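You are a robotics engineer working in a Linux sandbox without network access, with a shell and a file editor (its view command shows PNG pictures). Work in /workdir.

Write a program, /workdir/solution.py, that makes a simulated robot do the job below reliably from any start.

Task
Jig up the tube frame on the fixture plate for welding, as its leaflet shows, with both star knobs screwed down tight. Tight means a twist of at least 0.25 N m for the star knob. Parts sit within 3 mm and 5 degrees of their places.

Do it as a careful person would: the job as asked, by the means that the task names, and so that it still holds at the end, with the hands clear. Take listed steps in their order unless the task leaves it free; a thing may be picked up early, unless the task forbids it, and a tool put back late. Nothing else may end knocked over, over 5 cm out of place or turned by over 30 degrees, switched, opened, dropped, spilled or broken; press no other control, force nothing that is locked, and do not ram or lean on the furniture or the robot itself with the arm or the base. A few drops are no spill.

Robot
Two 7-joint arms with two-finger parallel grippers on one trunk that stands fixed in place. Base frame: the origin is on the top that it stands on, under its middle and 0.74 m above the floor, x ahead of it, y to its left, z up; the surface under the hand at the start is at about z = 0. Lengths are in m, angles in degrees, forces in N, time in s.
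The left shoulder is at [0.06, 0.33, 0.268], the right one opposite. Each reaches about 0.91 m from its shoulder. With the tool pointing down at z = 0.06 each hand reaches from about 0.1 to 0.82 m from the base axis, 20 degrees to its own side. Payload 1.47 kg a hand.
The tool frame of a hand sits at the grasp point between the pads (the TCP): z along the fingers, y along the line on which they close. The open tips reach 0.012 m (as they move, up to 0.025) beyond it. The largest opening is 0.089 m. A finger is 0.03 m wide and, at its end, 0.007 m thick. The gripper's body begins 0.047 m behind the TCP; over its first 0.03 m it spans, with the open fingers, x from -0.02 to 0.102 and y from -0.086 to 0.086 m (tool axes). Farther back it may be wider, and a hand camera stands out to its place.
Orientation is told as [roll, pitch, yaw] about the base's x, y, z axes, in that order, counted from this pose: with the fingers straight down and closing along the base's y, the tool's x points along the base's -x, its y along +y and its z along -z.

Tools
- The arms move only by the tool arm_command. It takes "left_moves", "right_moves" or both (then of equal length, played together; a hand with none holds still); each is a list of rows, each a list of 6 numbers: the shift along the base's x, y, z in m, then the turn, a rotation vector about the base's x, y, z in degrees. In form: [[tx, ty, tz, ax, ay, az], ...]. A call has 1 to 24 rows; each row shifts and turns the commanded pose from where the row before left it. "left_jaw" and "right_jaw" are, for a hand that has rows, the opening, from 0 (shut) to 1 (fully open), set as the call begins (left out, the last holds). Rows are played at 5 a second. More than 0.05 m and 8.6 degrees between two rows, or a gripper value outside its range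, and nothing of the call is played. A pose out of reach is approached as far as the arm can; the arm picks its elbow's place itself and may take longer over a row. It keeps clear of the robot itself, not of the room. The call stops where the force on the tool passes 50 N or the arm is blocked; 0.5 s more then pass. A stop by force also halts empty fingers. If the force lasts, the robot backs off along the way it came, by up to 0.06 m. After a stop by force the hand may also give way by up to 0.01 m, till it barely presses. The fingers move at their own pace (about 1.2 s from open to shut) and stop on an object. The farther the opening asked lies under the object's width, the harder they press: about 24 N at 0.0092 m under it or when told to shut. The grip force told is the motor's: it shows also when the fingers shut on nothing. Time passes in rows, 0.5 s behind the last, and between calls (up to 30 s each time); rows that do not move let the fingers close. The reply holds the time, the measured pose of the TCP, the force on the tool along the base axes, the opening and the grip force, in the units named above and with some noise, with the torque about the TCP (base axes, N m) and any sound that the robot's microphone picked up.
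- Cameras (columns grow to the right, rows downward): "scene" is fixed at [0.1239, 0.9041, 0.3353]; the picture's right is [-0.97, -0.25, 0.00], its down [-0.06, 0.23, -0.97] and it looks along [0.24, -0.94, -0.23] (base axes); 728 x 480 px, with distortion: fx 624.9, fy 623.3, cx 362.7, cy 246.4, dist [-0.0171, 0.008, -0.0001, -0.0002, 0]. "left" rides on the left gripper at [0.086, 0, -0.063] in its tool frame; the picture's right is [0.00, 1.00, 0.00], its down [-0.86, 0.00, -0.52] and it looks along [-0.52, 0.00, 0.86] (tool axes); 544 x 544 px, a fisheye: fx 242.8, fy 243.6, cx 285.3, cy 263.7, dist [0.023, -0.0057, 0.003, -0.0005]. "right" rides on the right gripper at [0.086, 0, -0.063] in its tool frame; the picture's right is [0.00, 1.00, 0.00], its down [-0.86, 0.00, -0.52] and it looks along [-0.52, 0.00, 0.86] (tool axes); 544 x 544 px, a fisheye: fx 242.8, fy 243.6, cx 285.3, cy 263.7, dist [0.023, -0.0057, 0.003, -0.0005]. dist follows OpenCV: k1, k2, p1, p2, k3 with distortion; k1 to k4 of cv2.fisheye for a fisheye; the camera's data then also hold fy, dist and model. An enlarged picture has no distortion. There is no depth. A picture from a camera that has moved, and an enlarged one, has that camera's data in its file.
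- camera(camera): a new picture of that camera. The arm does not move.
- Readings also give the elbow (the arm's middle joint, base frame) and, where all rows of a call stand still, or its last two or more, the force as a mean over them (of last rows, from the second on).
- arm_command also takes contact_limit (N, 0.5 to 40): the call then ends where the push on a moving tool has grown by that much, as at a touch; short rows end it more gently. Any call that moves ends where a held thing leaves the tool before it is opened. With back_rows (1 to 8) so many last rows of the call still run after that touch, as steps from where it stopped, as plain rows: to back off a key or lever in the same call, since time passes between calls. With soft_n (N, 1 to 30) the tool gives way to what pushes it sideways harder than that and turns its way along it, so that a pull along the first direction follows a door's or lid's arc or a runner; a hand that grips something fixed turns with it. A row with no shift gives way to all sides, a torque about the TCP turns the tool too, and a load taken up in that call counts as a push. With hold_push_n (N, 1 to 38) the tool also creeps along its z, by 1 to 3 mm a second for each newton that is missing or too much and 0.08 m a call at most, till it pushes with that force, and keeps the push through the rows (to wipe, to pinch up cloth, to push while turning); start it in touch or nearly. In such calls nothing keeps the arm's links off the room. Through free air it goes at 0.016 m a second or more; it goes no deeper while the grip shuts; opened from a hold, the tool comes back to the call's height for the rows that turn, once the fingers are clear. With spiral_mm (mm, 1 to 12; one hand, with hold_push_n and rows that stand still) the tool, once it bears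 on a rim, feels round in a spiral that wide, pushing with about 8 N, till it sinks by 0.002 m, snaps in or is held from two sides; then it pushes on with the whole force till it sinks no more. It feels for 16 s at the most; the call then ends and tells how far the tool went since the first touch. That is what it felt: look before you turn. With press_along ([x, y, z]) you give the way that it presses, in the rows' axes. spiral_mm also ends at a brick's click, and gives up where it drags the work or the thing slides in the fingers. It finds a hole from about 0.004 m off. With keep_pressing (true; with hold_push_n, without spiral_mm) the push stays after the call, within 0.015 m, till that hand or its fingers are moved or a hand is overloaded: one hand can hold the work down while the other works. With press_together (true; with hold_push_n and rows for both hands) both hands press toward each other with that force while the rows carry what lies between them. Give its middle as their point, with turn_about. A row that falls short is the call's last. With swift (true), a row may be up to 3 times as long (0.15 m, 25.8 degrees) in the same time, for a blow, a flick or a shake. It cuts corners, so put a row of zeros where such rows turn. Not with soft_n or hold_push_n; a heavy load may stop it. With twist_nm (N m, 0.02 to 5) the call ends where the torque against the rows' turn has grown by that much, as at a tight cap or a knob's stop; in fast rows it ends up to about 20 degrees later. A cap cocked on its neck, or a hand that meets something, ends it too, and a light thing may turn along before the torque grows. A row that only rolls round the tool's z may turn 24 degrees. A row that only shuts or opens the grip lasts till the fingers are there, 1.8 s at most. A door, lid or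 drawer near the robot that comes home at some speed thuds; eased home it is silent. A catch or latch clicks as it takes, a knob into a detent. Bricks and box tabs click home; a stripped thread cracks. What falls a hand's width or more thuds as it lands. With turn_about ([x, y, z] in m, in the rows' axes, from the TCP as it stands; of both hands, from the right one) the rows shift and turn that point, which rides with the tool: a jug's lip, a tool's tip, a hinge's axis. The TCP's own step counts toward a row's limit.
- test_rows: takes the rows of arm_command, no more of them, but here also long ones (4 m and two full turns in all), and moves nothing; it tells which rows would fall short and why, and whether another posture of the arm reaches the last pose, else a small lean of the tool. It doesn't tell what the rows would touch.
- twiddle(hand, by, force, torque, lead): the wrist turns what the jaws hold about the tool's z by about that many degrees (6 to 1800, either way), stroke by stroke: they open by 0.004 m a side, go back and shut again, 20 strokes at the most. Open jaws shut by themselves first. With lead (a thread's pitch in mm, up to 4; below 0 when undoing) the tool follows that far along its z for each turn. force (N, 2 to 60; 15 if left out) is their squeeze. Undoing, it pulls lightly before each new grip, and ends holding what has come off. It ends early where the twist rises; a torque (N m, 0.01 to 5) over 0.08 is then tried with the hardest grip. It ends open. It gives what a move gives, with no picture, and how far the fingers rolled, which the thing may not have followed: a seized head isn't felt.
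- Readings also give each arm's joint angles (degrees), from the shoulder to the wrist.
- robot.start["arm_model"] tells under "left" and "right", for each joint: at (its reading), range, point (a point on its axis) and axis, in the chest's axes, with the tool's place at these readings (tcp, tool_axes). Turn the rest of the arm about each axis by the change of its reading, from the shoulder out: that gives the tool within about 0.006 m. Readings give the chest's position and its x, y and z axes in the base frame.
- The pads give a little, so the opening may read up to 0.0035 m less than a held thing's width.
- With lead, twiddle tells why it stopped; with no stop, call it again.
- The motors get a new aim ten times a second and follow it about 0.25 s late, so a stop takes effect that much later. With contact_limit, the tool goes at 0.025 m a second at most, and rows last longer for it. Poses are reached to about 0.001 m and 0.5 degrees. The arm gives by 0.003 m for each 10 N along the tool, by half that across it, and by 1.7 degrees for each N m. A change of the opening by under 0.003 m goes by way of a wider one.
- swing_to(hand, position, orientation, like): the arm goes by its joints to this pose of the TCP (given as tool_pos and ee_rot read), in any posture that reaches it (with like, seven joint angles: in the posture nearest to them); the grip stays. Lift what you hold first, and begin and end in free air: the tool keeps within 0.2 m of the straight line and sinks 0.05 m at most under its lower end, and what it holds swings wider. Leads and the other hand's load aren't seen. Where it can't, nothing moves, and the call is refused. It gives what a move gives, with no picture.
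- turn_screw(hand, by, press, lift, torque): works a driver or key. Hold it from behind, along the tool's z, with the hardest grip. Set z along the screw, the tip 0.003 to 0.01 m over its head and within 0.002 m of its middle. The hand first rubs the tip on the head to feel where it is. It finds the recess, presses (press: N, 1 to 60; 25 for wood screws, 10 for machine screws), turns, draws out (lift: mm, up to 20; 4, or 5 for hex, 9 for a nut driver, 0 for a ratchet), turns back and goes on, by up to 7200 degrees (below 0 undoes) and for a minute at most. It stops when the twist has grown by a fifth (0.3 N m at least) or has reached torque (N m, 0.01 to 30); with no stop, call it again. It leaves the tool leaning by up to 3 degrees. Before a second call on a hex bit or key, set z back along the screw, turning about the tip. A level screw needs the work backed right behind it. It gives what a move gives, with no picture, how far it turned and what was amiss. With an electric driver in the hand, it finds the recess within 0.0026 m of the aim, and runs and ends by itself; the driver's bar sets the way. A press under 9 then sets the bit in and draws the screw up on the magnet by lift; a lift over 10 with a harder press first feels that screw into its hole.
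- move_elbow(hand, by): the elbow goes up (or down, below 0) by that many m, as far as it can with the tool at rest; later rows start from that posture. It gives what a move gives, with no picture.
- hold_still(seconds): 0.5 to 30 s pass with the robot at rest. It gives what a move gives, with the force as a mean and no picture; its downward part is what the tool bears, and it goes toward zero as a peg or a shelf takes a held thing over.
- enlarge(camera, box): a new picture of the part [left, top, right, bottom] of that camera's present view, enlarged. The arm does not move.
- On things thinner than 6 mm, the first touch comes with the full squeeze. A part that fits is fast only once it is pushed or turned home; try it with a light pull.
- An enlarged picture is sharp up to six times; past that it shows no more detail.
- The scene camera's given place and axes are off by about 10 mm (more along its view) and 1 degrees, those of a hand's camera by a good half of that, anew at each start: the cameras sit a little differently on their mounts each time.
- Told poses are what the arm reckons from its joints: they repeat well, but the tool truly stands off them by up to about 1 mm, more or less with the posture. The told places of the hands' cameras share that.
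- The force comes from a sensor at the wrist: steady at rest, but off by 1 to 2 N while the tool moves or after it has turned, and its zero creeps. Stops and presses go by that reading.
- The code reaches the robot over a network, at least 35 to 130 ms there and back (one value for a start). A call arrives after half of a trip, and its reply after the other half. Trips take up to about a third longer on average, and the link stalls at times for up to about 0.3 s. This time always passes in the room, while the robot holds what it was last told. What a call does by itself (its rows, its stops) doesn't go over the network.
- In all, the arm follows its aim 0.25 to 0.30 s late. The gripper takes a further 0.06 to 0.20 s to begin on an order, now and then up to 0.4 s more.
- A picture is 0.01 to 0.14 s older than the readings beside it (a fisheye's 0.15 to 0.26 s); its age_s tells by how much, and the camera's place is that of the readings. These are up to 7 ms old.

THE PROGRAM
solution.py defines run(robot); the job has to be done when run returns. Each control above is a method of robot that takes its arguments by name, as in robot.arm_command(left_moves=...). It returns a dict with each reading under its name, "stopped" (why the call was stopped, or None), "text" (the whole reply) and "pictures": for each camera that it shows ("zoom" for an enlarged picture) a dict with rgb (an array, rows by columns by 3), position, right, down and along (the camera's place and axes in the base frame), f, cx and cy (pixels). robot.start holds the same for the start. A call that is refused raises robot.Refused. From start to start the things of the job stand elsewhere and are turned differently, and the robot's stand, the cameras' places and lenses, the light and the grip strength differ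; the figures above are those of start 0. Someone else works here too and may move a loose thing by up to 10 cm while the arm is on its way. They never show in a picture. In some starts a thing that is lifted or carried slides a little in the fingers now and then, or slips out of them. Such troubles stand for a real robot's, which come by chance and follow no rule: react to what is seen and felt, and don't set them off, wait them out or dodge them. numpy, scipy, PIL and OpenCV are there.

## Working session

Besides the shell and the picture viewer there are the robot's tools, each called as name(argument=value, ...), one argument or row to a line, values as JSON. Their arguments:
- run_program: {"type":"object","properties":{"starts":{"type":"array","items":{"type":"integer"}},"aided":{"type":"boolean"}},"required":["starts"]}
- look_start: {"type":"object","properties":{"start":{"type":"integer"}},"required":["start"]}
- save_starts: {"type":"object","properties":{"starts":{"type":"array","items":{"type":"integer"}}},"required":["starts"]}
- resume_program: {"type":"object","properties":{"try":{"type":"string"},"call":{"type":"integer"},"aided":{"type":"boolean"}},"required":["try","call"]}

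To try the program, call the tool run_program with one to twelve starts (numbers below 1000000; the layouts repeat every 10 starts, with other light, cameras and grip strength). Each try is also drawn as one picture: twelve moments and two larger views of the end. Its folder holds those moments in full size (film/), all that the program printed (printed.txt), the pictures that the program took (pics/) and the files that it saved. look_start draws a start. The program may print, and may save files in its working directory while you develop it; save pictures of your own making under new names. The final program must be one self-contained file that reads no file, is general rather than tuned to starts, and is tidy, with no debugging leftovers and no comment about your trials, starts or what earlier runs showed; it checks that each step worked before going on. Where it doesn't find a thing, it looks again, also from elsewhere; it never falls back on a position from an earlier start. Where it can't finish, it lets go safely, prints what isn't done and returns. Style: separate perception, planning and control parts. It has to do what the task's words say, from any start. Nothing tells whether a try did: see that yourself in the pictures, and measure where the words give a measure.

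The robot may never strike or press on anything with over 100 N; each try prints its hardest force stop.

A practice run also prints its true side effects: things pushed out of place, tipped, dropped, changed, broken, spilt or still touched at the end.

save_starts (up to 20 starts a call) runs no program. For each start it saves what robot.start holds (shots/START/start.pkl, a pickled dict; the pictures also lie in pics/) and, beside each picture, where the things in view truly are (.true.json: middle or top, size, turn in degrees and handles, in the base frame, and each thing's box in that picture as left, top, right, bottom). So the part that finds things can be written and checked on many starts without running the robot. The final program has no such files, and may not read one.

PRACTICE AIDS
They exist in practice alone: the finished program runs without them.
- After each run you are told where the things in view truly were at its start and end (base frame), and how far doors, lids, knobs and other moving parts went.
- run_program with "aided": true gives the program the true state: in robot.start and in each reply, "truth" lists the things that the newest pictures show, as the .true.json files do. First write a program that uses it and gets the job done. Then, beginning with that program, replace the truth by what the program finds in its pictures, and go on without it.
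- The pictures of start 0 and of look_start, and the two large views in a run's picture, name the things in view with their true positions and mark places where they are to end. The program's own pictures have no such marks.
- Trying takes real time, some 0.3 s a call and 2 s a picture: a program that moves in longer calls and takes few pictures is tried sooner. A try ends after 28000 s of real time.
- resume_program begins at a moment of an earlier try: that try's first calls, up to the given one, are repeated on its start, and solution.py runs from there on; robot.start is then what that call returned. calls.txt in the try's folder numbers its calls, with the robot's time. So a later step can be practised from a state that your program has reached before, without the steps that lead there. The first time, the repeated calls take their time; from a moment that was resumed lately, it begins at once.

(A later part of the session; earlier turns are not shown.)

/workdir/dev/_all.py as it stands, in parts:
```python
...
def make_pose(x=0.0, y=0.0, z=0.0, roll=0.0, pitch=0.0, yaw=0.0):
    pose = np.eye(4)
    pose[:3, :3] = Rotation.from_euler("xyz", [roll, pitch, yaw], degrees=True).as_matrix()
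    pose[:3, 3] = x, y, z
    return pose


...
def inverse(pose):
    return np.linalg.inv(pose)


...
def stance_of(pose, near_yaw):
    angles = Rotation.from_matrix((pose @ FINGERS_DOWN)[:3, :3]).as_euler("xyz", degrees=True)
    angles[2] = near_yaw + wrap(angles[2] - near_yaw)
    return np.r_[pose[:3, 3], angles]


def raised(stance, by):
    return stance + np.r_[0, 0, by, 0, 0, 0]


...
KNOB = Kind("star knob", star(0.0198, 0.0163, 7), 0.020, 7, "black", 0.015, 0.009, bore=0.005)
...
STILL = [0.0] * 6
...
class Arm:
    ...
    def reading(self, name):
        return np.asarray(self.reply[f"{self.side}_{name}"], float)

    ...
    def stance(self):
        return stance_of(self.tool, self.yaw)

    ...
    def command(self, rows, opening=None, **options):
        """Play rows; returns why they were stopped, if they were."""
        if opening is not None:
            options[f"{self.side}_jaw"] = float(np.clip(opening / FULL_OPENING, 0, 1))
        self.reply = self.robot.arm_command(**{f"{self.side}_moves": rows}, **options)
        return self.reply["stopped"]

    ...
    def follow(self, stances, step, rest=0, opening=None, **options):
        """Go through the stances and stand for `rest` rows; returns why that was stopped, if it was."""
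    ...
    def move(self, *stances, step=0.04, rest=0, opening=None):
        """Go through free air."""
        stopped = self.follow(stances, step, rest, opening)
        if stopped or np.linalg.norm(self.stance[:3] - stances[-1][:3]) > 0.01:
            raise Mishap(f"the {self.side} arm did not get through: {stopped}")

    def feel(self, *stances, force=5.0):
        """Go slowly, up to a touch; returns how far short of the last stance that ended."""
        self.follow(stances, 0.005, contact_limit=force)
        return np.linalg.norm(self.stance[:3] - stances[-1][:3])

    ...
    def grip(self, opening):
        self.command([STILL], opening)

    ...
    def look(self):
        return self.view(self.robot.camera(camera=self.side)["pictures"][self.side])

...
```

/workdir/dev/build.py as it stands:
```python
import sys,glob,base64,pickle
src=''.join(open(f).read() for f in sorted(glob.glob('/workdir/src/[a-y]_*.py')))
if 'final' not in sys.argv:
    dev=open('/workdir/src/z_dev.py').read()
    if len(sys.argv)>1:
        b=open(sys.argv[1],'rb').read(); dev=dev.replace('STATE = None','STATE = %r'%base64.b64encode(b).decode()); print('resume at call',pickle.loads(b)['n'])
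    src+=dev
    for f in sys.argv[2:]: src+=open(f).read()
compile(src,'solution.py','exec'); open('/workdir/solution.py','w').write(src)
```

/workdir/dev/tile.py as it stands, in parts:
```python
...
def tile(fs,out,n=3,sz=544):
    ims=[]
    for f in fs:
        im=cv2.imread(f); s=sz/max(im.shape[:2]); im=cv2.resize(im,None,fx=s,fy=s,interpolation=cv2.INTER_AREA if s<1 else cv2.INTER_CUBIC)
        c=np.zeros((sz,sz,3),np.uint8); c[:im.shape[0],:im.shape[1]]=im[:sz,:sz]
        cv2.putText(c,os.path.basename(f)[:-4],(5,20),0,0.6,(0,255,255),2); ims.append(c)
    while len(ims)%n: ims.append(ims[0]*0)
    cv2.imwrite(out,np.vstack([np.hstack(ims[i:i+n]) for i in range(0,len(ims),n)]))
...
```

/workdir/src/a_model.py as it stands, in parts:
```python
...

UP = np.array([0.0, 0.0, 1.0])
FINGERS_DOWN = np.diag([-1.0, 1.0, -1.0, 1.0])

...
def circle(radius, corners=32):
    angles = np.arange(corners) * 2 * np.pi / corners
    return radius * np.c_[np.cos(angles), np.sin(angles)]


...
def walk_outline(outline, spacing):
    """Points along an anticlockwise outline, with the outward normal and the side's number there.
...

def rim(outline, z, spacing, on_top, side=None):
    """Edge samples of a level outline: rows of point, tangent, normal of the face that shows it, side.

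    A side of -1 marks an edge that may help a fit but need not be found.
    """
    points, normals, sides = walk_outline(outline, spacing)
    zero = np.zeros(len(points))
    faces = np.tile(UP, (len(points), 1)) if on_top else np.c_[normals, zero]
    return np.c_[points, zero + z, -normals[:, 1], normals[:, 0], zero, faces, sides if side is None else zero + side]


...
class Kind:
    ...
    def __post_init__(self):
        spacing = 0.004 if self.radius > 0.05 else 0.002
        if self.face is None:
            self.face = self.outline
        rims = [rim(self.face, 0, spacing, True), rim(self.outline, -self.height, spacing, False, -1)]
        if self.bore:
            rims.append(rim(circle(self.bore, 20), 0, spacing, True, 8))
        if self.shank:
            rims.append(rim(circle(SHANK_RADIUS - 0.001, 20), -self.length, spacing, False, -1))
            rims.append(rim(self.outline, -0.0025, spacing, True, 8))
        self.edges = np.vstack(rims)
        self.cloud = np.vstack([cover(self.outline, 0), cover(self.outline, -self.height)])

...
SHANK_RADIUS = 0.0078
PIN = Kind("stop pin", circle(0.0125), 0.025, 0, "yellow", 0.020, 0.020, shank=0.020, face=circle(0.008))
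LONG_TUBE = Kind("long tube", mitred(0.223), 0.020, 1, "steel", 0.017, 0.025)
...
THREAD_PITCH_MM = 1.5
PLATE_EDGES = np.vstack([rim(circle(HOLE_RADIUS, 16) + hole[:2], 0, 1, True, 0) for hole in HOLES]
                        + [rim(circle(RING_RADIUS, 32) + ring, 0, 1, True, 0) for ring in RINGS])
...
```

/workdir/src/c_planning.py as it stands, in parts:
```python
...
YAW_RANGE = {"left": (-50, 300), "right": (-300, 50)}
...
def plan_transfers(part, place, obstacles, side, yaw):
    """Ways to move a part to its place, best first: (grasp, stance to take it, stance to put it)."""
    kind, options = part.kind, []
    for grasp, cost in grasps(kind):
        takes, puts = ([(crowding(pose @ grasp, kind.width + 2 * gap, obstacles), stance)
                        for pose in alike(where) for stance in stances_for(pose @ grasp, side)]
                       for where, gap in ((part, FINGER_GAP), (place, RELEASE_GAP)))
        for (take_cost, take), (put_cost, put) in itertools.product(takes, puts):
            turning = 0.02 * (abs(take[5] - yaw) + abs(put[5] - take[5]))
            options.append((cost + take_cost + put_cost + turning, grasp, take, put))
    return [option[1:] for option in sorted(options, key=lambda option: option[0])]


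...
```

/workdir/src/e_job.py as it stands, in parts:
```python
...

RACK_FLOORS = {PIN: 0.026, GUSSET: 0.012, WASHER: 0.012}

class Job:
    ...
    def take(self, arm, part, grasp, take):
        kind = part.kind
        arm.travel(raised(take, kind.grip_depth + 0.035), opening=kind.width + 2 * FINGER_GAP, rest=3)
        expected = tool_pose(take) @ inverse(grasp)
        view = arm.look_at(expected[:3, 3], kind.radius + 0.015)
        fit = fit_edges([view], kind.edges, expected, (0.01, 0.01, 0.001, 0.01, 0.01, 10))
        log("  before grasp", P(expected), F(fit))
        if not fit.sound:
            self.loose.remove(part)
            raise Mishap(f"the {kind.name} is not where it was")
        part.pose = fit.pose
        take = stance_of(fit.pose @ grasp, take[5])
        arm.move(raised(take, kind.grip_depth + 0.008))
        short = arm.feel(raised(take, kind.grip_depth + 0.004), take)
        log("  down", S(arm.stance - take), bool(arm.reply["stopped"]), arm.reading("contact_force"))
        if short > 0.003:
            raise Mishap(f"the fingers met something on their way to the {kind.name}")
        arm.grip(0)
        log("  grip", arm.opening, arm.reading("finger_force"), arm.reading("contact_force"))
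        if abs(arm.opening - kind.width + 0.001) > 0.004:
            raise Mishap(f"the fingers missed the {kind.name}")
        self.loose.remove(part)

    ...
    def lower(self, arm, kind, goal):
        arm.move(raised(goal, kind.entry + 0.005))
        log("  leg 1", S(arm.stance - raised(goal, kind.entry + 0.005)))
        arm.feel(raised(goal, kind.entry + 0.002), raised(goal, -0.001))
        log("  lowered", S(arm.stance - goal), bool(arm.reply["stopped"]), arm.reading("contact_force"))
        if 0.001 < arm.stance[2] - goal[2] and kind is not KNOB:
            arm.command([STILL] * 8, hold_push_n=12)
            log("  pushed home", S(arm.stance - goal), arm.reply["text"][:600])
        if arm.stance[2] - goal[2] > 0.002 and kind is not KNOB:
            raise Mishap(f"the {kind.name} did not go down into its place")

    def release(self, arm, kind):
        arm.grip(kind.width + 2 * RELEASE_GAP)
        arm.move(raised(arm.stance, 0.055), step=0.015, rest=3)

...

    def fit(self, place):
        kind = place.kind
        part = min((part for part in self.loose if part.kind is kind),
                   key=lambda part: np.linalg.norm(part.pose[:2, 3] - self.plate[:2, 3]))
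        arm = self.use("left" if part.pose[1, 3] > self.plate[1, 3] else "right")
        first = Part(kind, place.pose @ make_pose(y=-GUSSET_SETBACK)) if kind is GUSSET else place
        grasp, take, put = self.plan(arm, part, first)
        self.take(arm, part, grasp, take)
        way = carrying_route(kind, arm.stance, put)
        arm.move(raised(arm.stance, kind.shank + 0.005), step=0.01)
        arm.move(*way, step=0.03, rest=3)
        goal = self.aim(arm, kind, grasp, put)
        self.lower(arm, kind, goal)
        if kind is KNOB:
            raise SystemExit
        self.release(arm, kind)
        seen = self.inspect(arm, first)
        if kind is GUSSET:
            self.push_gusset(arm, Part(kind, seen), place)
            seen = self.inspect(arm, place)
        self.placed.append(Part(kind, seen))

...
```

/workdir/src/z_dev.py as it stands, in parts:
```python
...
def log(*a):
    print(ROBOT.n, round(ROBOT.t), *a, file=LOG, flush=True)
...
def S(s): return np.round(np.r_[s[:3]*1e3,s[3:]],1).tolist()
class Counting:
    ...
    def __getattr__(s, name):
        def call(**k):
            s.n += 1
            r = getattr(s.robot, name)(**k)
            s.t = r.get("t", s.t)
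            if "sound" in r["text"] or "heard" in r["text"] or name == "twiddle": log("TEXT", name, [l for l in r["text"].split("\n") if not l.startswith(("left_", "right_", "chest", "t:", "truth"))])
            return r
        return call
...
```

View /workdir/dev/a.png

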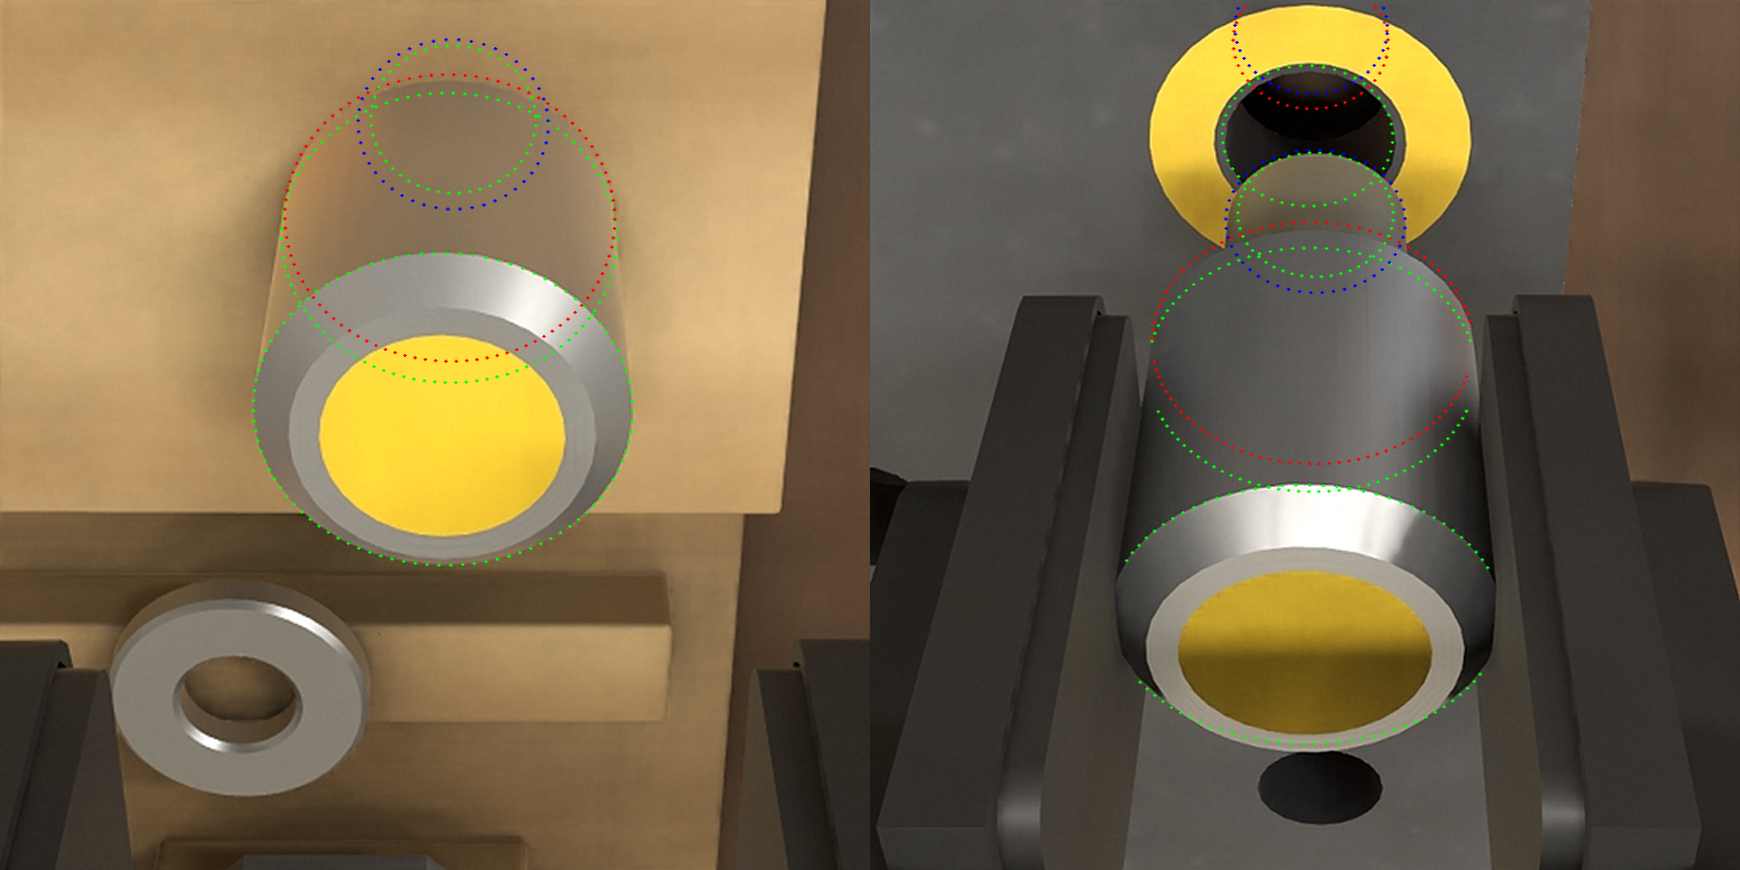

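```bash
cd /workdir && python3 - <<'EOF'
s=open('src/a_model.py').read()
s=s.replace('''def rim(outline, z, spacing, on_top, side=None):
    """Edge samples of a level outline: rows of point, tangent, normal of the face that shows it, side.

    A side of -1 marks an edge that may help a fit but need not be found.
    """
    points, normals, sides = walk_outline(outline, spacing)
    zero = np.zeros(len(points))
    faces = np.tile(UP, (len(points), 1)) if on_top else np.c_[normals, zero]
''','''def rim(outline, z, spacing, slope, side=None):
    """Edge samples of a level outline: rows of point, tangent, normal of the face that shows it, side.

    `slope` is that face's. A side of -1 marks an edge that may help a fit but need not be found.
    """
    points, normals, sides = walk_outline(outline, spacing)
    zero = np.zeros(len(points))
    faces = np.c_[normals * np.sin(np.radians(slope)), zero + np.cos(np.radians(slope))]
''')
s=s.replace("rim(self.outline, -0.0025, spacing, True, 8)","rim(self.outline, -0.0025, spacing, 45, 8)")
s=s.replace("spacing, True","spacing, 0").replace("spacing, False","spacing, 90").replace("1, True, 0)","1, 0, 0)")
s=s.replace('circle(0.0125), 0.025, 0, "yellow", 0.020, 0.020, shank=0.020','circle(0.0125), 0.0273, 0, "yellow", 0.021, 0.018, shank=0.018')
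s=s.replace("UP = np.array([0.0, 0.0, 1.0])\n","")
open('src/a_model.py','w').write(s)
s=open('src/e_job.py').read()
s=s.replace("PIN: 0.026","PIN: 0.024").replace('''arm.reply["text"][:600])''','''arm.reading("contact_force"))''')
open('src/e_job.py','w').write(s)
EOF
grep -n "UP\b" src/*.py; python3 dev/build.py runs/009_start0/state_00.pkl
```

```text
resume at call 32
```

resume_program(
  try="009_start0",
  call=32,
  aided=true,
)

```text
start 0: the program ran to its end; ended at 96 s after 23 calls; force stops 0; side effects: none; picture: runs/011_start0/film.png
truly, at the start (base frame, m): stop pin middle [0.227, -0.19, 0.029], turned -90.0 degrees; stop pin middle [0.227, -0.242, 0.029], turned -90.0 degrees; stop pin middle [0.227, -0.294, 0.029], turned -90.0 degrees; stop pin middle [0.279, -0.19, 0.029], turned -90.0 degrees; stop pin middle [0.279, -0.242, 0.029], turned -90.0 degrees; stop pin middle [0.279, -0.294, 0.029], turned -90.0 degrees; long tube middle [0.309, 0.207, 0.01], turned 7.0 degrees; short tube middle [0.27, 0.313, 0.01], turned 0.0 degrees; corner gusset middle [0.373, -0.202, 0.016], turned -90.0 degrees; clamp bar middle [0.441, -0.27, 0.006], turned -1.0 degrees; clamp washer middle [0.334, -0.21, 0.014], turned -90.0 degrees; long tube middle [0.304, 0.26, 0.01], turned -1.0 degrees; short tube middle [0.292, 0.354, 0.01], turned 0.0 degrees; corner gusset middle [0.373, -0.282, 0.016], turned -90.0 degrees; clamp bar middle [0.498, -0.279, 0.006], turned 8.0 degrees; clamp washer middle [0.334, -0.266, 0.014], turned -92.0 degrees
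truly, at the end (base frame, m): stop pin middle [0.396, 0.032, 0.047], turned -22.0 degrees; stop pin middle [0.227, -0.242, 0.029], turned -90.0 degrees; stop pin middle [0.227, -0.294, 0.029], turned -90.0 degrees; stop pin middle [0.327, 0.14, 0.039], turned -89.0 degrees; stop pin middle [0.279, -0.242, 0.029], turned -90.0 degrees; stop pin middle [0.279, -0.294, 0.029], turned -90.0 degrees; long tube middle [0.309, 0.207, 0.01], turned 7.0 degrees; short tube middle [0.27, 0.313, 0.01], turned 0.0 degrees; corner gusset middle [0.373, -0.202, 0.016], turned -90.0 degrees; clamp bar middle [0.441, -0.27, 0.006], turned -1.0 degrees; clamp washer middle [0.334, -0.21, 0.014], turned -90.0 degrees; long tube middle [0.304, 0.26, 0.01], turned -1.0 degrees; short tube middle [0.292, 0.354, 0.01], turned 0.0 degrees; corner gusset middle [0.373, -0.282, 0.016], turned -90.0 degrees; clamp bar middle [0.498, -0.279, 0.006], turned 8.0 degrees; clamp washer middle [0.334, -0.266, 0.014], turned -92.0 degrees
```

```bash
cd /workdir; cat $(ls -d runs/* | tail -1)/log.txt | cut -c1-170
```

```text
32 0 STEP 0 stop pin
33 0 plan stop pin [278.4, -188.2, 56.5, -0.0, -0.0, -0.0] [327.0, 141.8, 66.2, 0.0, 0.0, -0.0] clear [10.9, 20.0] 0
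35 66   before grasp ([278.39, -188.22, 52.59], -0.02, 0.0) ([278.55, -187.82, 52.59], -0.03, 0.0, 'sup 1.00 weak 1.00 sides 1.00 views 1')
37 69   down [0.6, 0.4, -0.4, 0.0, 0.0, 0.1] False [-0.1 -0.1 -0.2]
38 70   grip 0.0248 24.4 [-0.2  0.1  0. ]
41 76   in hand ([-0.72, -0.01, 0.44], -0.0, 0.19) sup 1.00 weak 1.00 sides 1.00 views 1
42 76   local plate ([0.3, 0.12, 0.14], 0.01, 0.01) sup 0.93 weak 0.93 sides 1.00 views 1
43 77   leg 1 [-0.1, 0.4, 0.2, 0.3, 0.0, -0.0]
44 79   lowered [-0.0, 0.0, 0.1, -0.2, -0.1, -0.0] False [-0.5 -0.9  2.6]
47 82   inspect ([0.39, 0.05, 0.1], -0.0, 0.0) sup 1.00 weak 1.00 sides 1.00 views 1
47 82 STEP 1 stop pin
48 82 plan stop pin [226.5, -188.2, 56.2, -0.0, -0.0, 0.0] [427.0, 91.7, 66.2, 0.0, 0.0, -0.0] clear [10.9, 20.0] 0
50 86   before grasp ([226.52, -188.16, 52.31], 0.04, 0.0) ([226.34, -187.87, 52.65], 0.03, 0.0, 'sup 1.00 weak 1.00 sides 1.00 views 1')
52 89   down [0.4, 0.3, 0.1, 0.1, -0.3, 0.0] False [-0.1 -0.1  0.1]
53 90   grip 0.0248 23.5 [-0.2  0.   0.3]
55 96 Traceback (most recent call last):
  File "solution.py", line 1035, in run
    job.fit(place)
    ~~~~~~~^^^^^^^
  File "solution.py", line 973, in fit
    arm.move(*way, step=0.03, rest=3)
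    ~~~~~~~~^^^^^^^^^^^^^^^^^^^^^^^^^
  File "solution.py", line 773, in move
    raise Mishap(f"the {self.side} arm did not get through: {stopped}")
<run_path>.Mishap: the right arm did not get through: stopped in row 20 (right hand): the held thing left the tool; the commanded pose is now the measured one
```

```bash
cd /workdir && python3 - <<'EOF'
s=open('src/e_job.py').read()
s=s.replace('''        if kind is KNOB:
            raise SystemExit
        self.release(arm, kind)
''','''        if kind is KNOB:
            self.screw_down(arm, place)
        self.release(arm, kind)
''')
s=s.replace('''    def fit(self, place):''','''    def screw_down(self, arm, place):
        first, axis = arm.stance, make_pose(*place.pose[:3, 3])
        turns = np.arange(0, YAW_RANGE[arm.side][0] + 20 - first[5], -15)
        way = [stance_of(axis @ make_pose(yaw=turn) @ inverse(axis) @ arm.tool, first[5] + turn) for turn in turns]
        arm.command([STILL] * 3, hold_push_n=5)
        log("  pressed", S(arm.stance - first), arm.reading("contact_force"))
        stopped = arm.follow([raised(s, arm.stance[2] - first[2]) for s in way], 0.01, hold_push_n=5, twist_nm=0.3)
        log("  started", S(arm.stance - first), stopped, arm.reading("contact_force"), arm.reading("moment"))
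        here = arm.stance
        short = arm.feel(raised(here, 0.005), force=8)
        log("  pull", short, S(arm.stance - first), arm.reply["stopped"], arm.reading("contact_force"))
        arm.move(np.r_[place.pose[:2, 3], here[2] + 0.001, 0, 0, here[5]])
        for _ in range(2):
            arm.reply = self.robot.twiddle(hand=arm.side, by=1800, lead=1.5, torque=0.4)
            log("  twiddled", S(arm.stance - first), arm.opening, arm.reply["stopped"], arm.reading("moment"))

    def fit(self, place):''')
open('src/e_job.py','w').write(s)
s=open('src/c_planning.py').read()
s=s.replace('''            options.append((cost + take_cost''','''            if kind is KNOB:
                turning += 0.2 * (YAW_RANGE[side][1] - put[5])
            options.append((cost + take_cost''')
open('src/c_planning.py','w').write(s)
s=open('src/z_dev.py').read()
s=s.replace('''            job.fit(place)
''','''            try:
                job.fit(place)
            except (Mishap, ValueError) as e:
                log("MISHAP", e)
                arm = job.arms[job.busy]
                arm.grip(place.kind.width + 0.005); arm.move(raised(arm.stance, 0.08), rest=3); arm.look()
''')
s=s.replace('''if "sound" in r["text"] or "heard" in r["text"] or name == "twiddle": log("TEXT", name, [l for l in r["text"].split("\\n") if not l.startswith(("left_", "right_", "chest", "t:", "truth"))])''',
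'''extra = [l for l in r["text"].split("\\n") if not l.startswith(("left_", "right_", "chest", "t:", "truth", "left joints", "right joints", "stopped in")) and l]
            if extra and name in ("arm_command", "twiddle"): log("TEXT", name, extra)''')
open('src/z_dev.py','w').write(s)
EOF
python3 dev/build.py
```

```text
(no output)
```

run_program(
  starts=[1,2,5],
  aided=true,
)

```text
start 1: the program ran to its end; ended at 543 s after 257 calls; force stops 0; side effects: none; picture: runs/012_start1/film.png
truly, at the start (base frame, m): stop pin middle [0.227, -0.19, 0.029], turned -90.0 degrees; stop pin middle [0.227, -0.242, 0.029], turned -90.0 degrees; stop pin middle [0.227, -0.294, 0.029], turned -90.0 degrees; stop pin middle [0.279, -0.19, 0.029], turned -90.0 degrees; stop pin middle [0.279, -0.242, 0.029], turned -90.0 degrees; stop pin middle [0.279, -0.294, 0.029], turned -90.0 degrees; long tube middle [0.301, 0.207, 0.01], turned 8.0 degrees; short tube middle [0.331, 0.316, 0.01], turned -2.0 degrees; corner gusset middle [0.373, -0.202, 0.016], turned -90.0 degrees; clamp bar middle [0.439, -0.29, 0.006], turned -6.0 degrees; clamp washer middle [0.334, -0.21, 0.014], turned -90.0 degrees; long tube middle [0.317, 0.258, 0.01], turned 0.0 degrees; short tube middle [0.292, 0.354, 0.01], turned 0.0 degrees; corner gusset middle [0.373, -0.282, 0.016], turned -90.0 degrees; clamp bar middle [0.504, -0.261, 0.006], turned -3.0 degrees; clamp washer middle [0.334, -0.272, 0.014], turned -90.0 degrees
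truly, at the end (base frame, m): stop pin middle [0.227, -0.19, 0.029], turned -90.0 degrees; stop pin middle [0.227, -0.242, 0.029], turned -90.0 degrees; stop pin middle [0.227, -0.294, 0.029], turned -90.0 degrees; stop pin middle [0.279, -0.19, 0.029], turned -90.0 degrees; stop pin middle [0.427, 0.09, 0.039], turned -89.0 degrees; stop pin middle [0.227, 0.09, 0.039], turned -87.0 degrees; long tube middle [0.249, 0.014, 0.044], turned -90.0 degrees; short tube middle [0.328, -0.09, 0.044], turned -1.0 degrees; corner gusset middle [0.378, -0.063, 0.038], turned 45.0 degrees; clamp bar middle [0.326, 0.065, 0.06], turned -90.0 degrees; clamp washer middle [0.334, -0.21, 0.014], turned -90.0 degrees; long tube middle [0.405, 0.015, 0.044], turned 91.0 degrees; short tube middle [0.327, 0.119, 0.044], turned 178.0 degrees; corner gusset middle [0.277, 0.092, 0.038], turned -135.0 degrees; clamp bar middle [0.328, -0.034, 0.06], turned -90.0 degrees; clamp washer middle [0.334, -0.272, 0.014], turned -90.0 degrees

start 2: the program ran to its end; ended at 724 s after 320 calls; force stops 0; side effects: none; picture: runs/012_start2/film.png
truly, at the start (base frame, m): stop pin middle [0.227, -0.19, 0.029], turned -90.0 degrees; stop pin middle [0.227, -0.242, 0.029], turned -90.0 degrees; stop pin middle [0.227, -0.294, 0.029], turned -90.0 degrees; stop pin middle [0.279, -0.19, 0.029], turned -90.0 degrees; stop pin middle [0.279, -0.242, 0.029], turned -90.0 degrees; stop pin middle [0.279, -0.294, 0.029], turned -90.0 degrees; long tube middle [0.285, 0.214, 0.01], turned -5.0 degrees; short tube middle [0.248, 0.311, 0.01], turned 4.0 degrees; corner gusset middle [0.373, -0.202, 0.016], turned -90.0 degrees; clamp bar middle [0.445, -0.294,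 0.006], turned 0.0 degrees; clamp washer middle [0.334, -0.21, 0.014], turned -90.0 degrees; long tube middle [0.319, 0.263, 0.01], turned -2.0 degrees; short tube middle [0.269, 0.357, 0.01], turned 1.0 degrees; corner gusset middle [0.373, -0.282, 0.016], turned -90.0 degrees; clamp bar middle [0.498, -0.249, 0.006], turned -6.0 degrees; clamp washer middle [0.334, -0.272, 0.014], turned -90.0 degrees
truly, at the end (base frame, m): stop pin middle [0.427, 0.09, 0.039], turned -85.0 degrees; stop pin middle [0.427, -0.06, 0.039], turned -90.0 degrees; stop pin middle [0.327, -0.11, 0.039], turned -90.0 degrees; stop pin middle [0.327, 0.14, 0.039], turned -89.0 degrees; stop pin middle [0.227, 0.09, 0.039], turned -85.0 degrees; stop pin middle [0.227, -0.06, 0.039], turned -89.0 degrees; long tube middle [0.251, 0.013, 0.044], turned -90.0 degrees; short tube middle [0.33, -0.088, 0.055], turned -5.0 degrees; corner gusset middle [0.377, -0.062, 0.038], turned 45.0 degrees; clamp bar middle [0.326, -0.034, 0.06], turned 90.0 degrees; clamp washer middle [0.334, -0.21, 0.014], turned -90.0 degrees; long tube middle [0.405, 0.014, 0.044], turned 90.0 degrees; short tube middle [0.327, 0.117, 0.055], turned -180.0 degrees; corner gusset middle [0.288, 0.076, 0.038], turned -128.0 degrees; clamp bar middle [0.327, 0.064, 0.06], turned -90.0 degrees; clamp washer middle [0.334, -0.272, 0.014], turned -90.0 degrees

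start 5: the program ran to its end; ended at 672 s after 304 calls; force stops 0; side effects: none; picture: runs/012_start5/film.png
truly, at the start (base frame, m): stop pin middle [0.227, -0.09, 0.029], turned -90.0 degrees; stop pin middle [0.227, -0.142, 0.029], turned -90.0 degrees; stop pin middle [0.227, -0.194, 0.029], turned -90.0 degrees; stop pin middle [0.279, -0.09, 0.029], turned -90.0 degrees; stop pin middle [0.279, -0.142, 0.029], turned -90.0 degrees; stop pin middle [0.279, -0.194, 0.029], turned -90.0 degrees; long tube middle [0.295, 0.309, 0.01], turned 0.0 degrees; short tube middle [0.307, 0.401, 0.01], turned -1.0 degrees; corner gusset middle [0.373, -0.102, 0.016], turned -90.0 degrees; clamp bar middle [0.45, -0.2, 0.006], turned -2.0 degrees; clamp washer middle [0.334, -0.11, 0.014], turned -90.0 degrees; long tube middle [0.317, 0.358, 0.01], turned 0.0 degrees; short tube middle [0.165, 0.463, 0.01], turned -2.0 degrees; corner gusset middle [0.373, -0.182, 0.016], turned -90.0 degrees; clamp bar middle [0.509, -0.119, 0.006], turned 0.0 degrees; clamp washer middle [0.334, -0.172, 0.014], turned -90.0 degrees
truly, at the end (base frame, m): stop pin middle [0.227, -0.09, 0.029], turned -90.0 degrees; stop pin middle [0.227, -0.142, 0.029], turned -90.0 degrees; stop pin middle [0.227, 0.19, 0.039], turned -90.0 degrees; stop pin middle [0.279, -0.09, 0.029], turned -90.0 degrees; stop pin middle [0.327, 0.24, 0.039], turned -90.0 degrees; stop pin middle [0.427, 0.19, 0.039], turned -90.0 degrees; long tube middle [0.249, 0.116, 0.044], turned -90.0 degrees; short tube middle [0.327, 0.011, 0.044], turned -1.0 degrees; corner gusset middle [0.379, 0.038, 0.038], turned 45.0 degrees; clamp bar middle [0.327, 0.065, 0.06], turned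 -90.0 degrees; clamp washer middle [0.334, -0.11, 0.014], turned -90.0 degrees; long tube middle [0.406, 0.115, 0.044], turned 91.0 degrees; short tube middle [0.165, 0.463, 0.01], turned -2.0 degrees; corner gusset middle [0.277, 0.193, 0.038], turned -135.0 degrees; clamp bar middle [0.328, 0.166, 0.06], turned 90.0 degrees; clamp washer middle [0.334, -0.172, 0.014], turned -90.0 degrees
```

```bash
cd /workdir; ls -d runs/* | tail -3; for d in $(ls -d runs/* | tail -3); do echo $d; grep -h "MISHAP\|calibrated\|Error" $d/log.txt | cut -c1-170; done
```

```text
runs/012_start1
runs/012_start2
runs/012_start5
runs/012_start1
9 16 calibrated left ([-1.18, -0.85, -7.22], -0.23, 0.84) ([325.23, 15.84, 35.39], 0.37, 0.0) 0.09028044128771158 4
25 57 calibrated right ([-1.2, 1.3, -0.94], -0.29, 0.4) ([326.55, 14.7, 33.31], 0.07, 0.0) 0.13346204103709336 4
35 82 MISHAP the stop pin is not where it was
69 131 MISHAP min() iterable argument is empty
72 134 MISHAP min() iterable argument is empty
75 137 MISHAP min() iterable argument is empty
218 358 MISHAP the clamp washer is not where it was
224 364 MISHAP the clamp washer is not where it was
255 540 MISHAP the left arm did not get through: None
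runs/012_start2
9 14 calibrated left ([3.49, -2.32, -0.01], 0.03, 0.31) ([327.47, 16.63, 35.54], 0.18, 0.0) 0.06801449024758043 4
25 50 calibrated right ([-0.87, -4.04, -3.12], -0.09, 0.61) ([327.63, 14.49, 34.0], 0.01, 0.0) 0.08025928072848633 4
169 259 MISHAP the short tube did not go down into its place
185 285 MISHAP the short tube did not go down into its place
225 340 MISHAP the corner gusset did not go down into its place
263 392 MISHAP the fingers met something on their way to the clamp washer
271 399 MISHAP the fingers met something on their way to the clamp washer
runs/012_start5
9 14 calibrated left ([-2.31, -1.08, -4.17], 0.04, 0.11) ([326.38, 116.82, 34.52], -0.2, 0.0) 0.08047285465997311 4
25 54 calibrated right ([3.75, 4.56, 4.55], 0.12, 0.58) ([327.17, 115.01, 34.06], -0.14, 0.0) 0.09322407001510392 4
45 92 MISHAP the stop pin did not go down into its place
78 135 MISHAP min() iterable argument is empty
81 138 MISHAP min() iterable argument is empty
84 140 MISHAP min() iterable argument is empty
132 215 MISHAP min() iterable argument is empty
213 324 MISHAP the clamp washer is not where it was
219 329 MISHAP the clamp washer is not where it was
```

```bash
cd /workdir && grep -v "leg 1\|TEXT arm_command \[\"" runs/012_start1/log.txt | sed 's/sup 1.00 weak 1.00 sides 1.00/OK/; s/views /v/; s/, /,/g' | cut -c1-150 | grep -v "STEP\|  grip \|local pl" | awk 'NR<26 || NR>100 || /lowered|inspect|push/' | cut -c1-330; grep "TEXT tw" runs/012_start1/log.txt | cut -c1-600
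```

```text
9 16 calibrated left ([-1.18,-0.85,-7.22],-0.23,0.84) ([325.23,15.84,35.39],0.37,0.0) 0.09028044128771158 4
9 16 leaflet 0.551233016474213
16 27   found long tube ([314.83,257.95,22.18],0.24,0.0,'OK v3')
16 27   found long tube ([299.72,207.01,22.56],8.16,0.0,'OK v3')
16 27   found short tube ([328.84,315.98,21.84],-1.32,0.0,'OK v3')
16 27   found short tube ([289.3,353.57,22.34],0.21,0.0,'OK v3')
16 27   found star knob ([494.09,153.01,21.12],32.53,0.0,'sup 0.98 weak 0.94 sides 1.00 v3')
16 27   found star knob ([591.74,263.4,21.22],11.07,0.0,'sup 0.97 weak 0.92 sides 1.00 v3')
25 57 calibrated right ([-1.2,1.3,-0.94],-0.29,0.4) ([326.55,14.7,33.31],0.07,0.0) 0.13346204103709336 4
32 69   found stop pin ([278.95,-240.97,53.29],-0.01,0.0,'sup 0.82 weak 0.67 sides 1.00 v3')
32 69   found stop pin ([425.04,-58.27,35.3],0.0,0.0,'sup 0.89 weak 0.46 sides 1.00 v3')
32 69   found stop pin ([279.33,-293.14,53.0],-0.01,0.0,'sup 0.85 weak 0.71 sides 1.00 v3')
32 69   found corner gusset ([372.86,-280.59,21.06],90.66,0.0,'sup 0.98 weak 0.95 sides 1.00 v3')
32 69   found corner gusset ([372.28,-200.37,21.02],90.37,0.0,'sup 0.98 weak 0.89 sides 1.00 v3')
32 69   found clamp bar ([438.95,-288.45,13.43],84.41,0.0,'OK v3')
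32 69   found clamp bar ([503.29,-259.31,13.19],87.97,0.0,'OK v3')
32 69   found clamp washer ([333.73,-270.98,16.83],0.06,0.0,'sup 0.96 weak 0.83 sides 1.00 v3')
32 69   found clamp washer ([333.39,-208.73,17.11],0.07,0.0,'sup 0.95 weak 0.88 sides 1.00 v3')
33 69 plan stop pin [425.0,-58.3,39.2,-0.0,0.0,0.0] [324.4,140.8,66.6,0.0,0.0,0.4] clear [-2.8,20.0] 0
35 82   before grasp ([425.04,-58.27,35.3],0.0,0.0) ([423.89,-58.26,38.4],-0.05,0.0,'sup 0.77 weak 0.46 sides 1.00 v1')
35 82 MISHAP the stop pin is not where it was
39 85 plan stop pin [278.9,-241.0,57.2,-0.0,-0.0,-0.0] [424.7,91.5,66.6,0.0,0.0,0.4] clear [11.2,20.0] 0
41 88   before grasp ([278.95,-240.97,53.29],-0.01,0.0) ([278.54,-240.61,53.27],-0.01,0.0,'OK v1')
43 91   down [-0.0,0.3,-0.7,0.2,0.0,0.0] False [-0.3 -0.3 -0.2]
47 99   in hand ([0.57,0.74,0.64],0.0,0.11) OK v1
50 102   lowered [0.7,0.7,16.5,0.1,-0.1,0.0] True [-0.2 -0.4 -1.3]
51 104   pushed home [0.4,0.9,0.1,0.1,-0.1,0.0] [-4.6 -4.6 10.8]
54 109   inspect ([0.24,0.63,0.27],-0.0,0.0) OK v1
66 127   lowered [0.4,0.2,-0.2,-0.1,-0.1,0.0] False [2.3 0.8 1.1]
69 131   inspect ([0.1,0.33,0.06],-0.0,0.0) OK v1
91 166   lowered [-0.1,-0.8,0.0,0.3,-0.2,-0.0] False [ 1.6 -0.1 -0.8]
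94 170   inspect ([0.86,-0.57,0.12],-0.25,0.0) sup 0.99 weak 0.96 sides 1.00 v1
106 189   lowered [0.5,0.0,-0.4,0.1,-0.2,-0.0] False [-0.1 -0.5  0.7]
109 192   inspect ([-0.44,-0.22,-0.01],0.04,0.0) OK v1
120 211   lowered [0.6,0.1,-0.4,0.3,0.1,-0.1] False [ 0.  -0.3  0.9]
123 215   inspect ([-0.9,-0.26,-1.59],0.27,0.0) sup 0.92 weak 0.71 sides 1.00 v1
135 237   lowered [0.9,-0.0,1.1,-0.1,-0.7,0.0] True [ 0.2 -0.2 -0.4]
136 239   pushed home [1.1,-1.0,1.1,-0.3,-0.6,0.1] [-1.4  2.3 11.4]
139 244   inspect ([-1.1,1.55,0.87],0.33,0.0) OK v1
153 266   lowered [0.3,-0.4,0.1,0.3,-0.3,-0.2] True [0.2 0.3 0.2]
156 269   inspect ([0.5,0.42,0.01],-0.33,0.0) OK v1
157 269   push [351.0,-22.3,61.2,-0.0,0.0,45.0] 0.003116575462027232
161 275   pushed 0.0005905639424162424 False [-0.2  0.3  0. ]
163 278   inspect ([-1.54,3.35,-2.64],-0.37,0.0) sup 0.82 weak 0.00 sides 1.00 v1
175 297   lowered [0.3,0.1,-0.0,-0.2,-0.1,-0.3] True [0.6 0.2 0.4]
178 300   inspect ([-0.45,0.37,-1.11],0.01,0.0) OK v1
179 300   push [299.0,53.3,60.0,0.0,-0.0,-134.6] 0.003828183042800447
183 306   pushed 0.0013695015175489368 False [ 3.3 -2.   1. ]
185 309   inspect ([-0.58,2.19,-1.54],-0.47,0.0) sup 0.77 weak 0.00 sides 1.00 v1
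197 328   lowered [-0.1,-0.2,0.2,0.1,-0.0,-0.2] False [ 0.6  0.  -0.8]
200 331   inspect ([-0.29,-0.08,-0.13],-0.17,0.0) sup 0.88 weak 0.50 sides 1.00 v1
211 349   lowered [-0.3,0.6,23.6,-0.1,0.3,0.2] True [ 0.1 -0.1 -4.1]
212 351   pushed home [-0.1,0.4,-0.0,0.1,0.0,0.3] [-4.  -4.9  9.5]
215 355   inspect ([0.73,0.99,-0.16],0.14,0.0) sup 0.95 weak 0.85 sides 1.00 v1
224 364 MISHAP the clamp washer is not where it was
229 372 plan star knob [493.1,153.1,30.2,0.0,-0.0,264.0] [324.0,65.6,100.5,0.0,0.0,283.2] clear [8.3,14.8] 0
232 381   before grasp ([494.09,153.01,21.12],83.96,0.0) ([494.15,153.9,22.51],85.19,0.0,'sup 0.97 weak 0.92 sides 1.00 v1')
234 384   down [0.3,-0.2,-0.6,-0.2,-0.3,-0.1] False [-0.1  0.1  0.1]
238 390   in hand ([0.2,1.67,-0.89],-0.48,1.02) sup 0.89 weak 0.82 sides 1.00 v1
241 393   lowered [1.1,0.1,7.6,-0.1,-0.2,0.1] True [1.9 1.7 0.3]
242 394   pressed [0.0,0.0,0.0,0.1,0.0,0.0] [1.1 2.5 6. ]
244 405   started [-0.3,0.2,-1.5,-0.4,0.1,-299.6] None [2.7 1.1 5.1] [-0.16 -0.04  0.  ]
245 406   pull 0.005001999600159924 [-0.4,0.3,-1.5,-0.5,-0.1,-299.9] stopped in row 2 (left hand): the force on the tool changed by as much as was ask
247 471 TEXT twiddle ['fingers rolled: 910.0','strokes: 6']
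247 471   twiddled [0.1,0.0,-4.2,0.0,-0.5,-310.3] 0.0588 None [ 0.03 -0.02 -0.01]
248 531 TEXT twiddle ['fingers rolled: 640.0','strokes: 6','stopped: the twist at the wrist rose to the torque asked for']
248 531   twiddled [-0.3,0.9,-5.4,0.7,-1.5,-186.5] 0.0588 the twist at the wrist rose to the torque asked for [0.   0.04 0.04]
251 534   inspect ([0.08,0.39,-0.46],4.58,0.0) sup 0.93 weak 0.83 sides 1.00 v1
252 534 plan star knob [591.6,264.4,30.3,0.0,0.0,191.1] [324.6,-34.4,100.5,0.0,0.0,283.2] clear [-22.7,14.8] 0
254 539   before grasp ([591.74,263.4,21.22],11.07,0.0) ([591.54,262.13,20.51],11.23,0.0,'sup 0.96 weak 0.80 sides 1.00 v1')
255 540 MISHAP the left arm did not get through: None
257 543 Traceback (most recent call last):
  File "solution.py",line 1055,in run
    job.fit(place)
    ~~~~~~~^^^^^^^
  File "solution.py",line 988,in fit
    self.take(arm,part,grasp,take)
    ~~~~~~~~~^^^^^^^^^^^^^^^^^^^^^^^^
  File "solution.py",line 908,in take
    arm.move(raised(take,kind.grip_depth + 0.008))
    ~~~~~~~~^^^^^^^^^^^^^^^^^^^^^^^^^^^^^^^^^^^^^^^
  File "solution.py",line 775,in move
    raise Mishap(f"the {self.side} arm did not get through: {stopped}")
<run_path>.Mishap: the left arm did not get through: None

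During handling of the above exception,another exception occurred:

Traceback (most recent call last):
  File "solution.py",line 1059,in run
    arm.grip(place.kind.width + 0.005); arm.move(raised(arm.stance,0.08),rest=3); arm.look()
                                        ~~~~~~~~^^^^^^^^^^^^^^^^^^^^^^^^^^^^^^^^^^
  File "solution.py",line 775,in move
    raise Mishap(f"the {self.side} arm did not get through: {stopped}")
<run_path>.Mishap: the left arm did not get through: None

247 471 TEXT twiddle ['fingers rolled: 910.0', 'strokes: 6']
248 531 TEXT twiddle ['fingers rolled: 640.0', 'strokes: 6', 'stopped: the twist at the wrist rose to the torque asked for']
```

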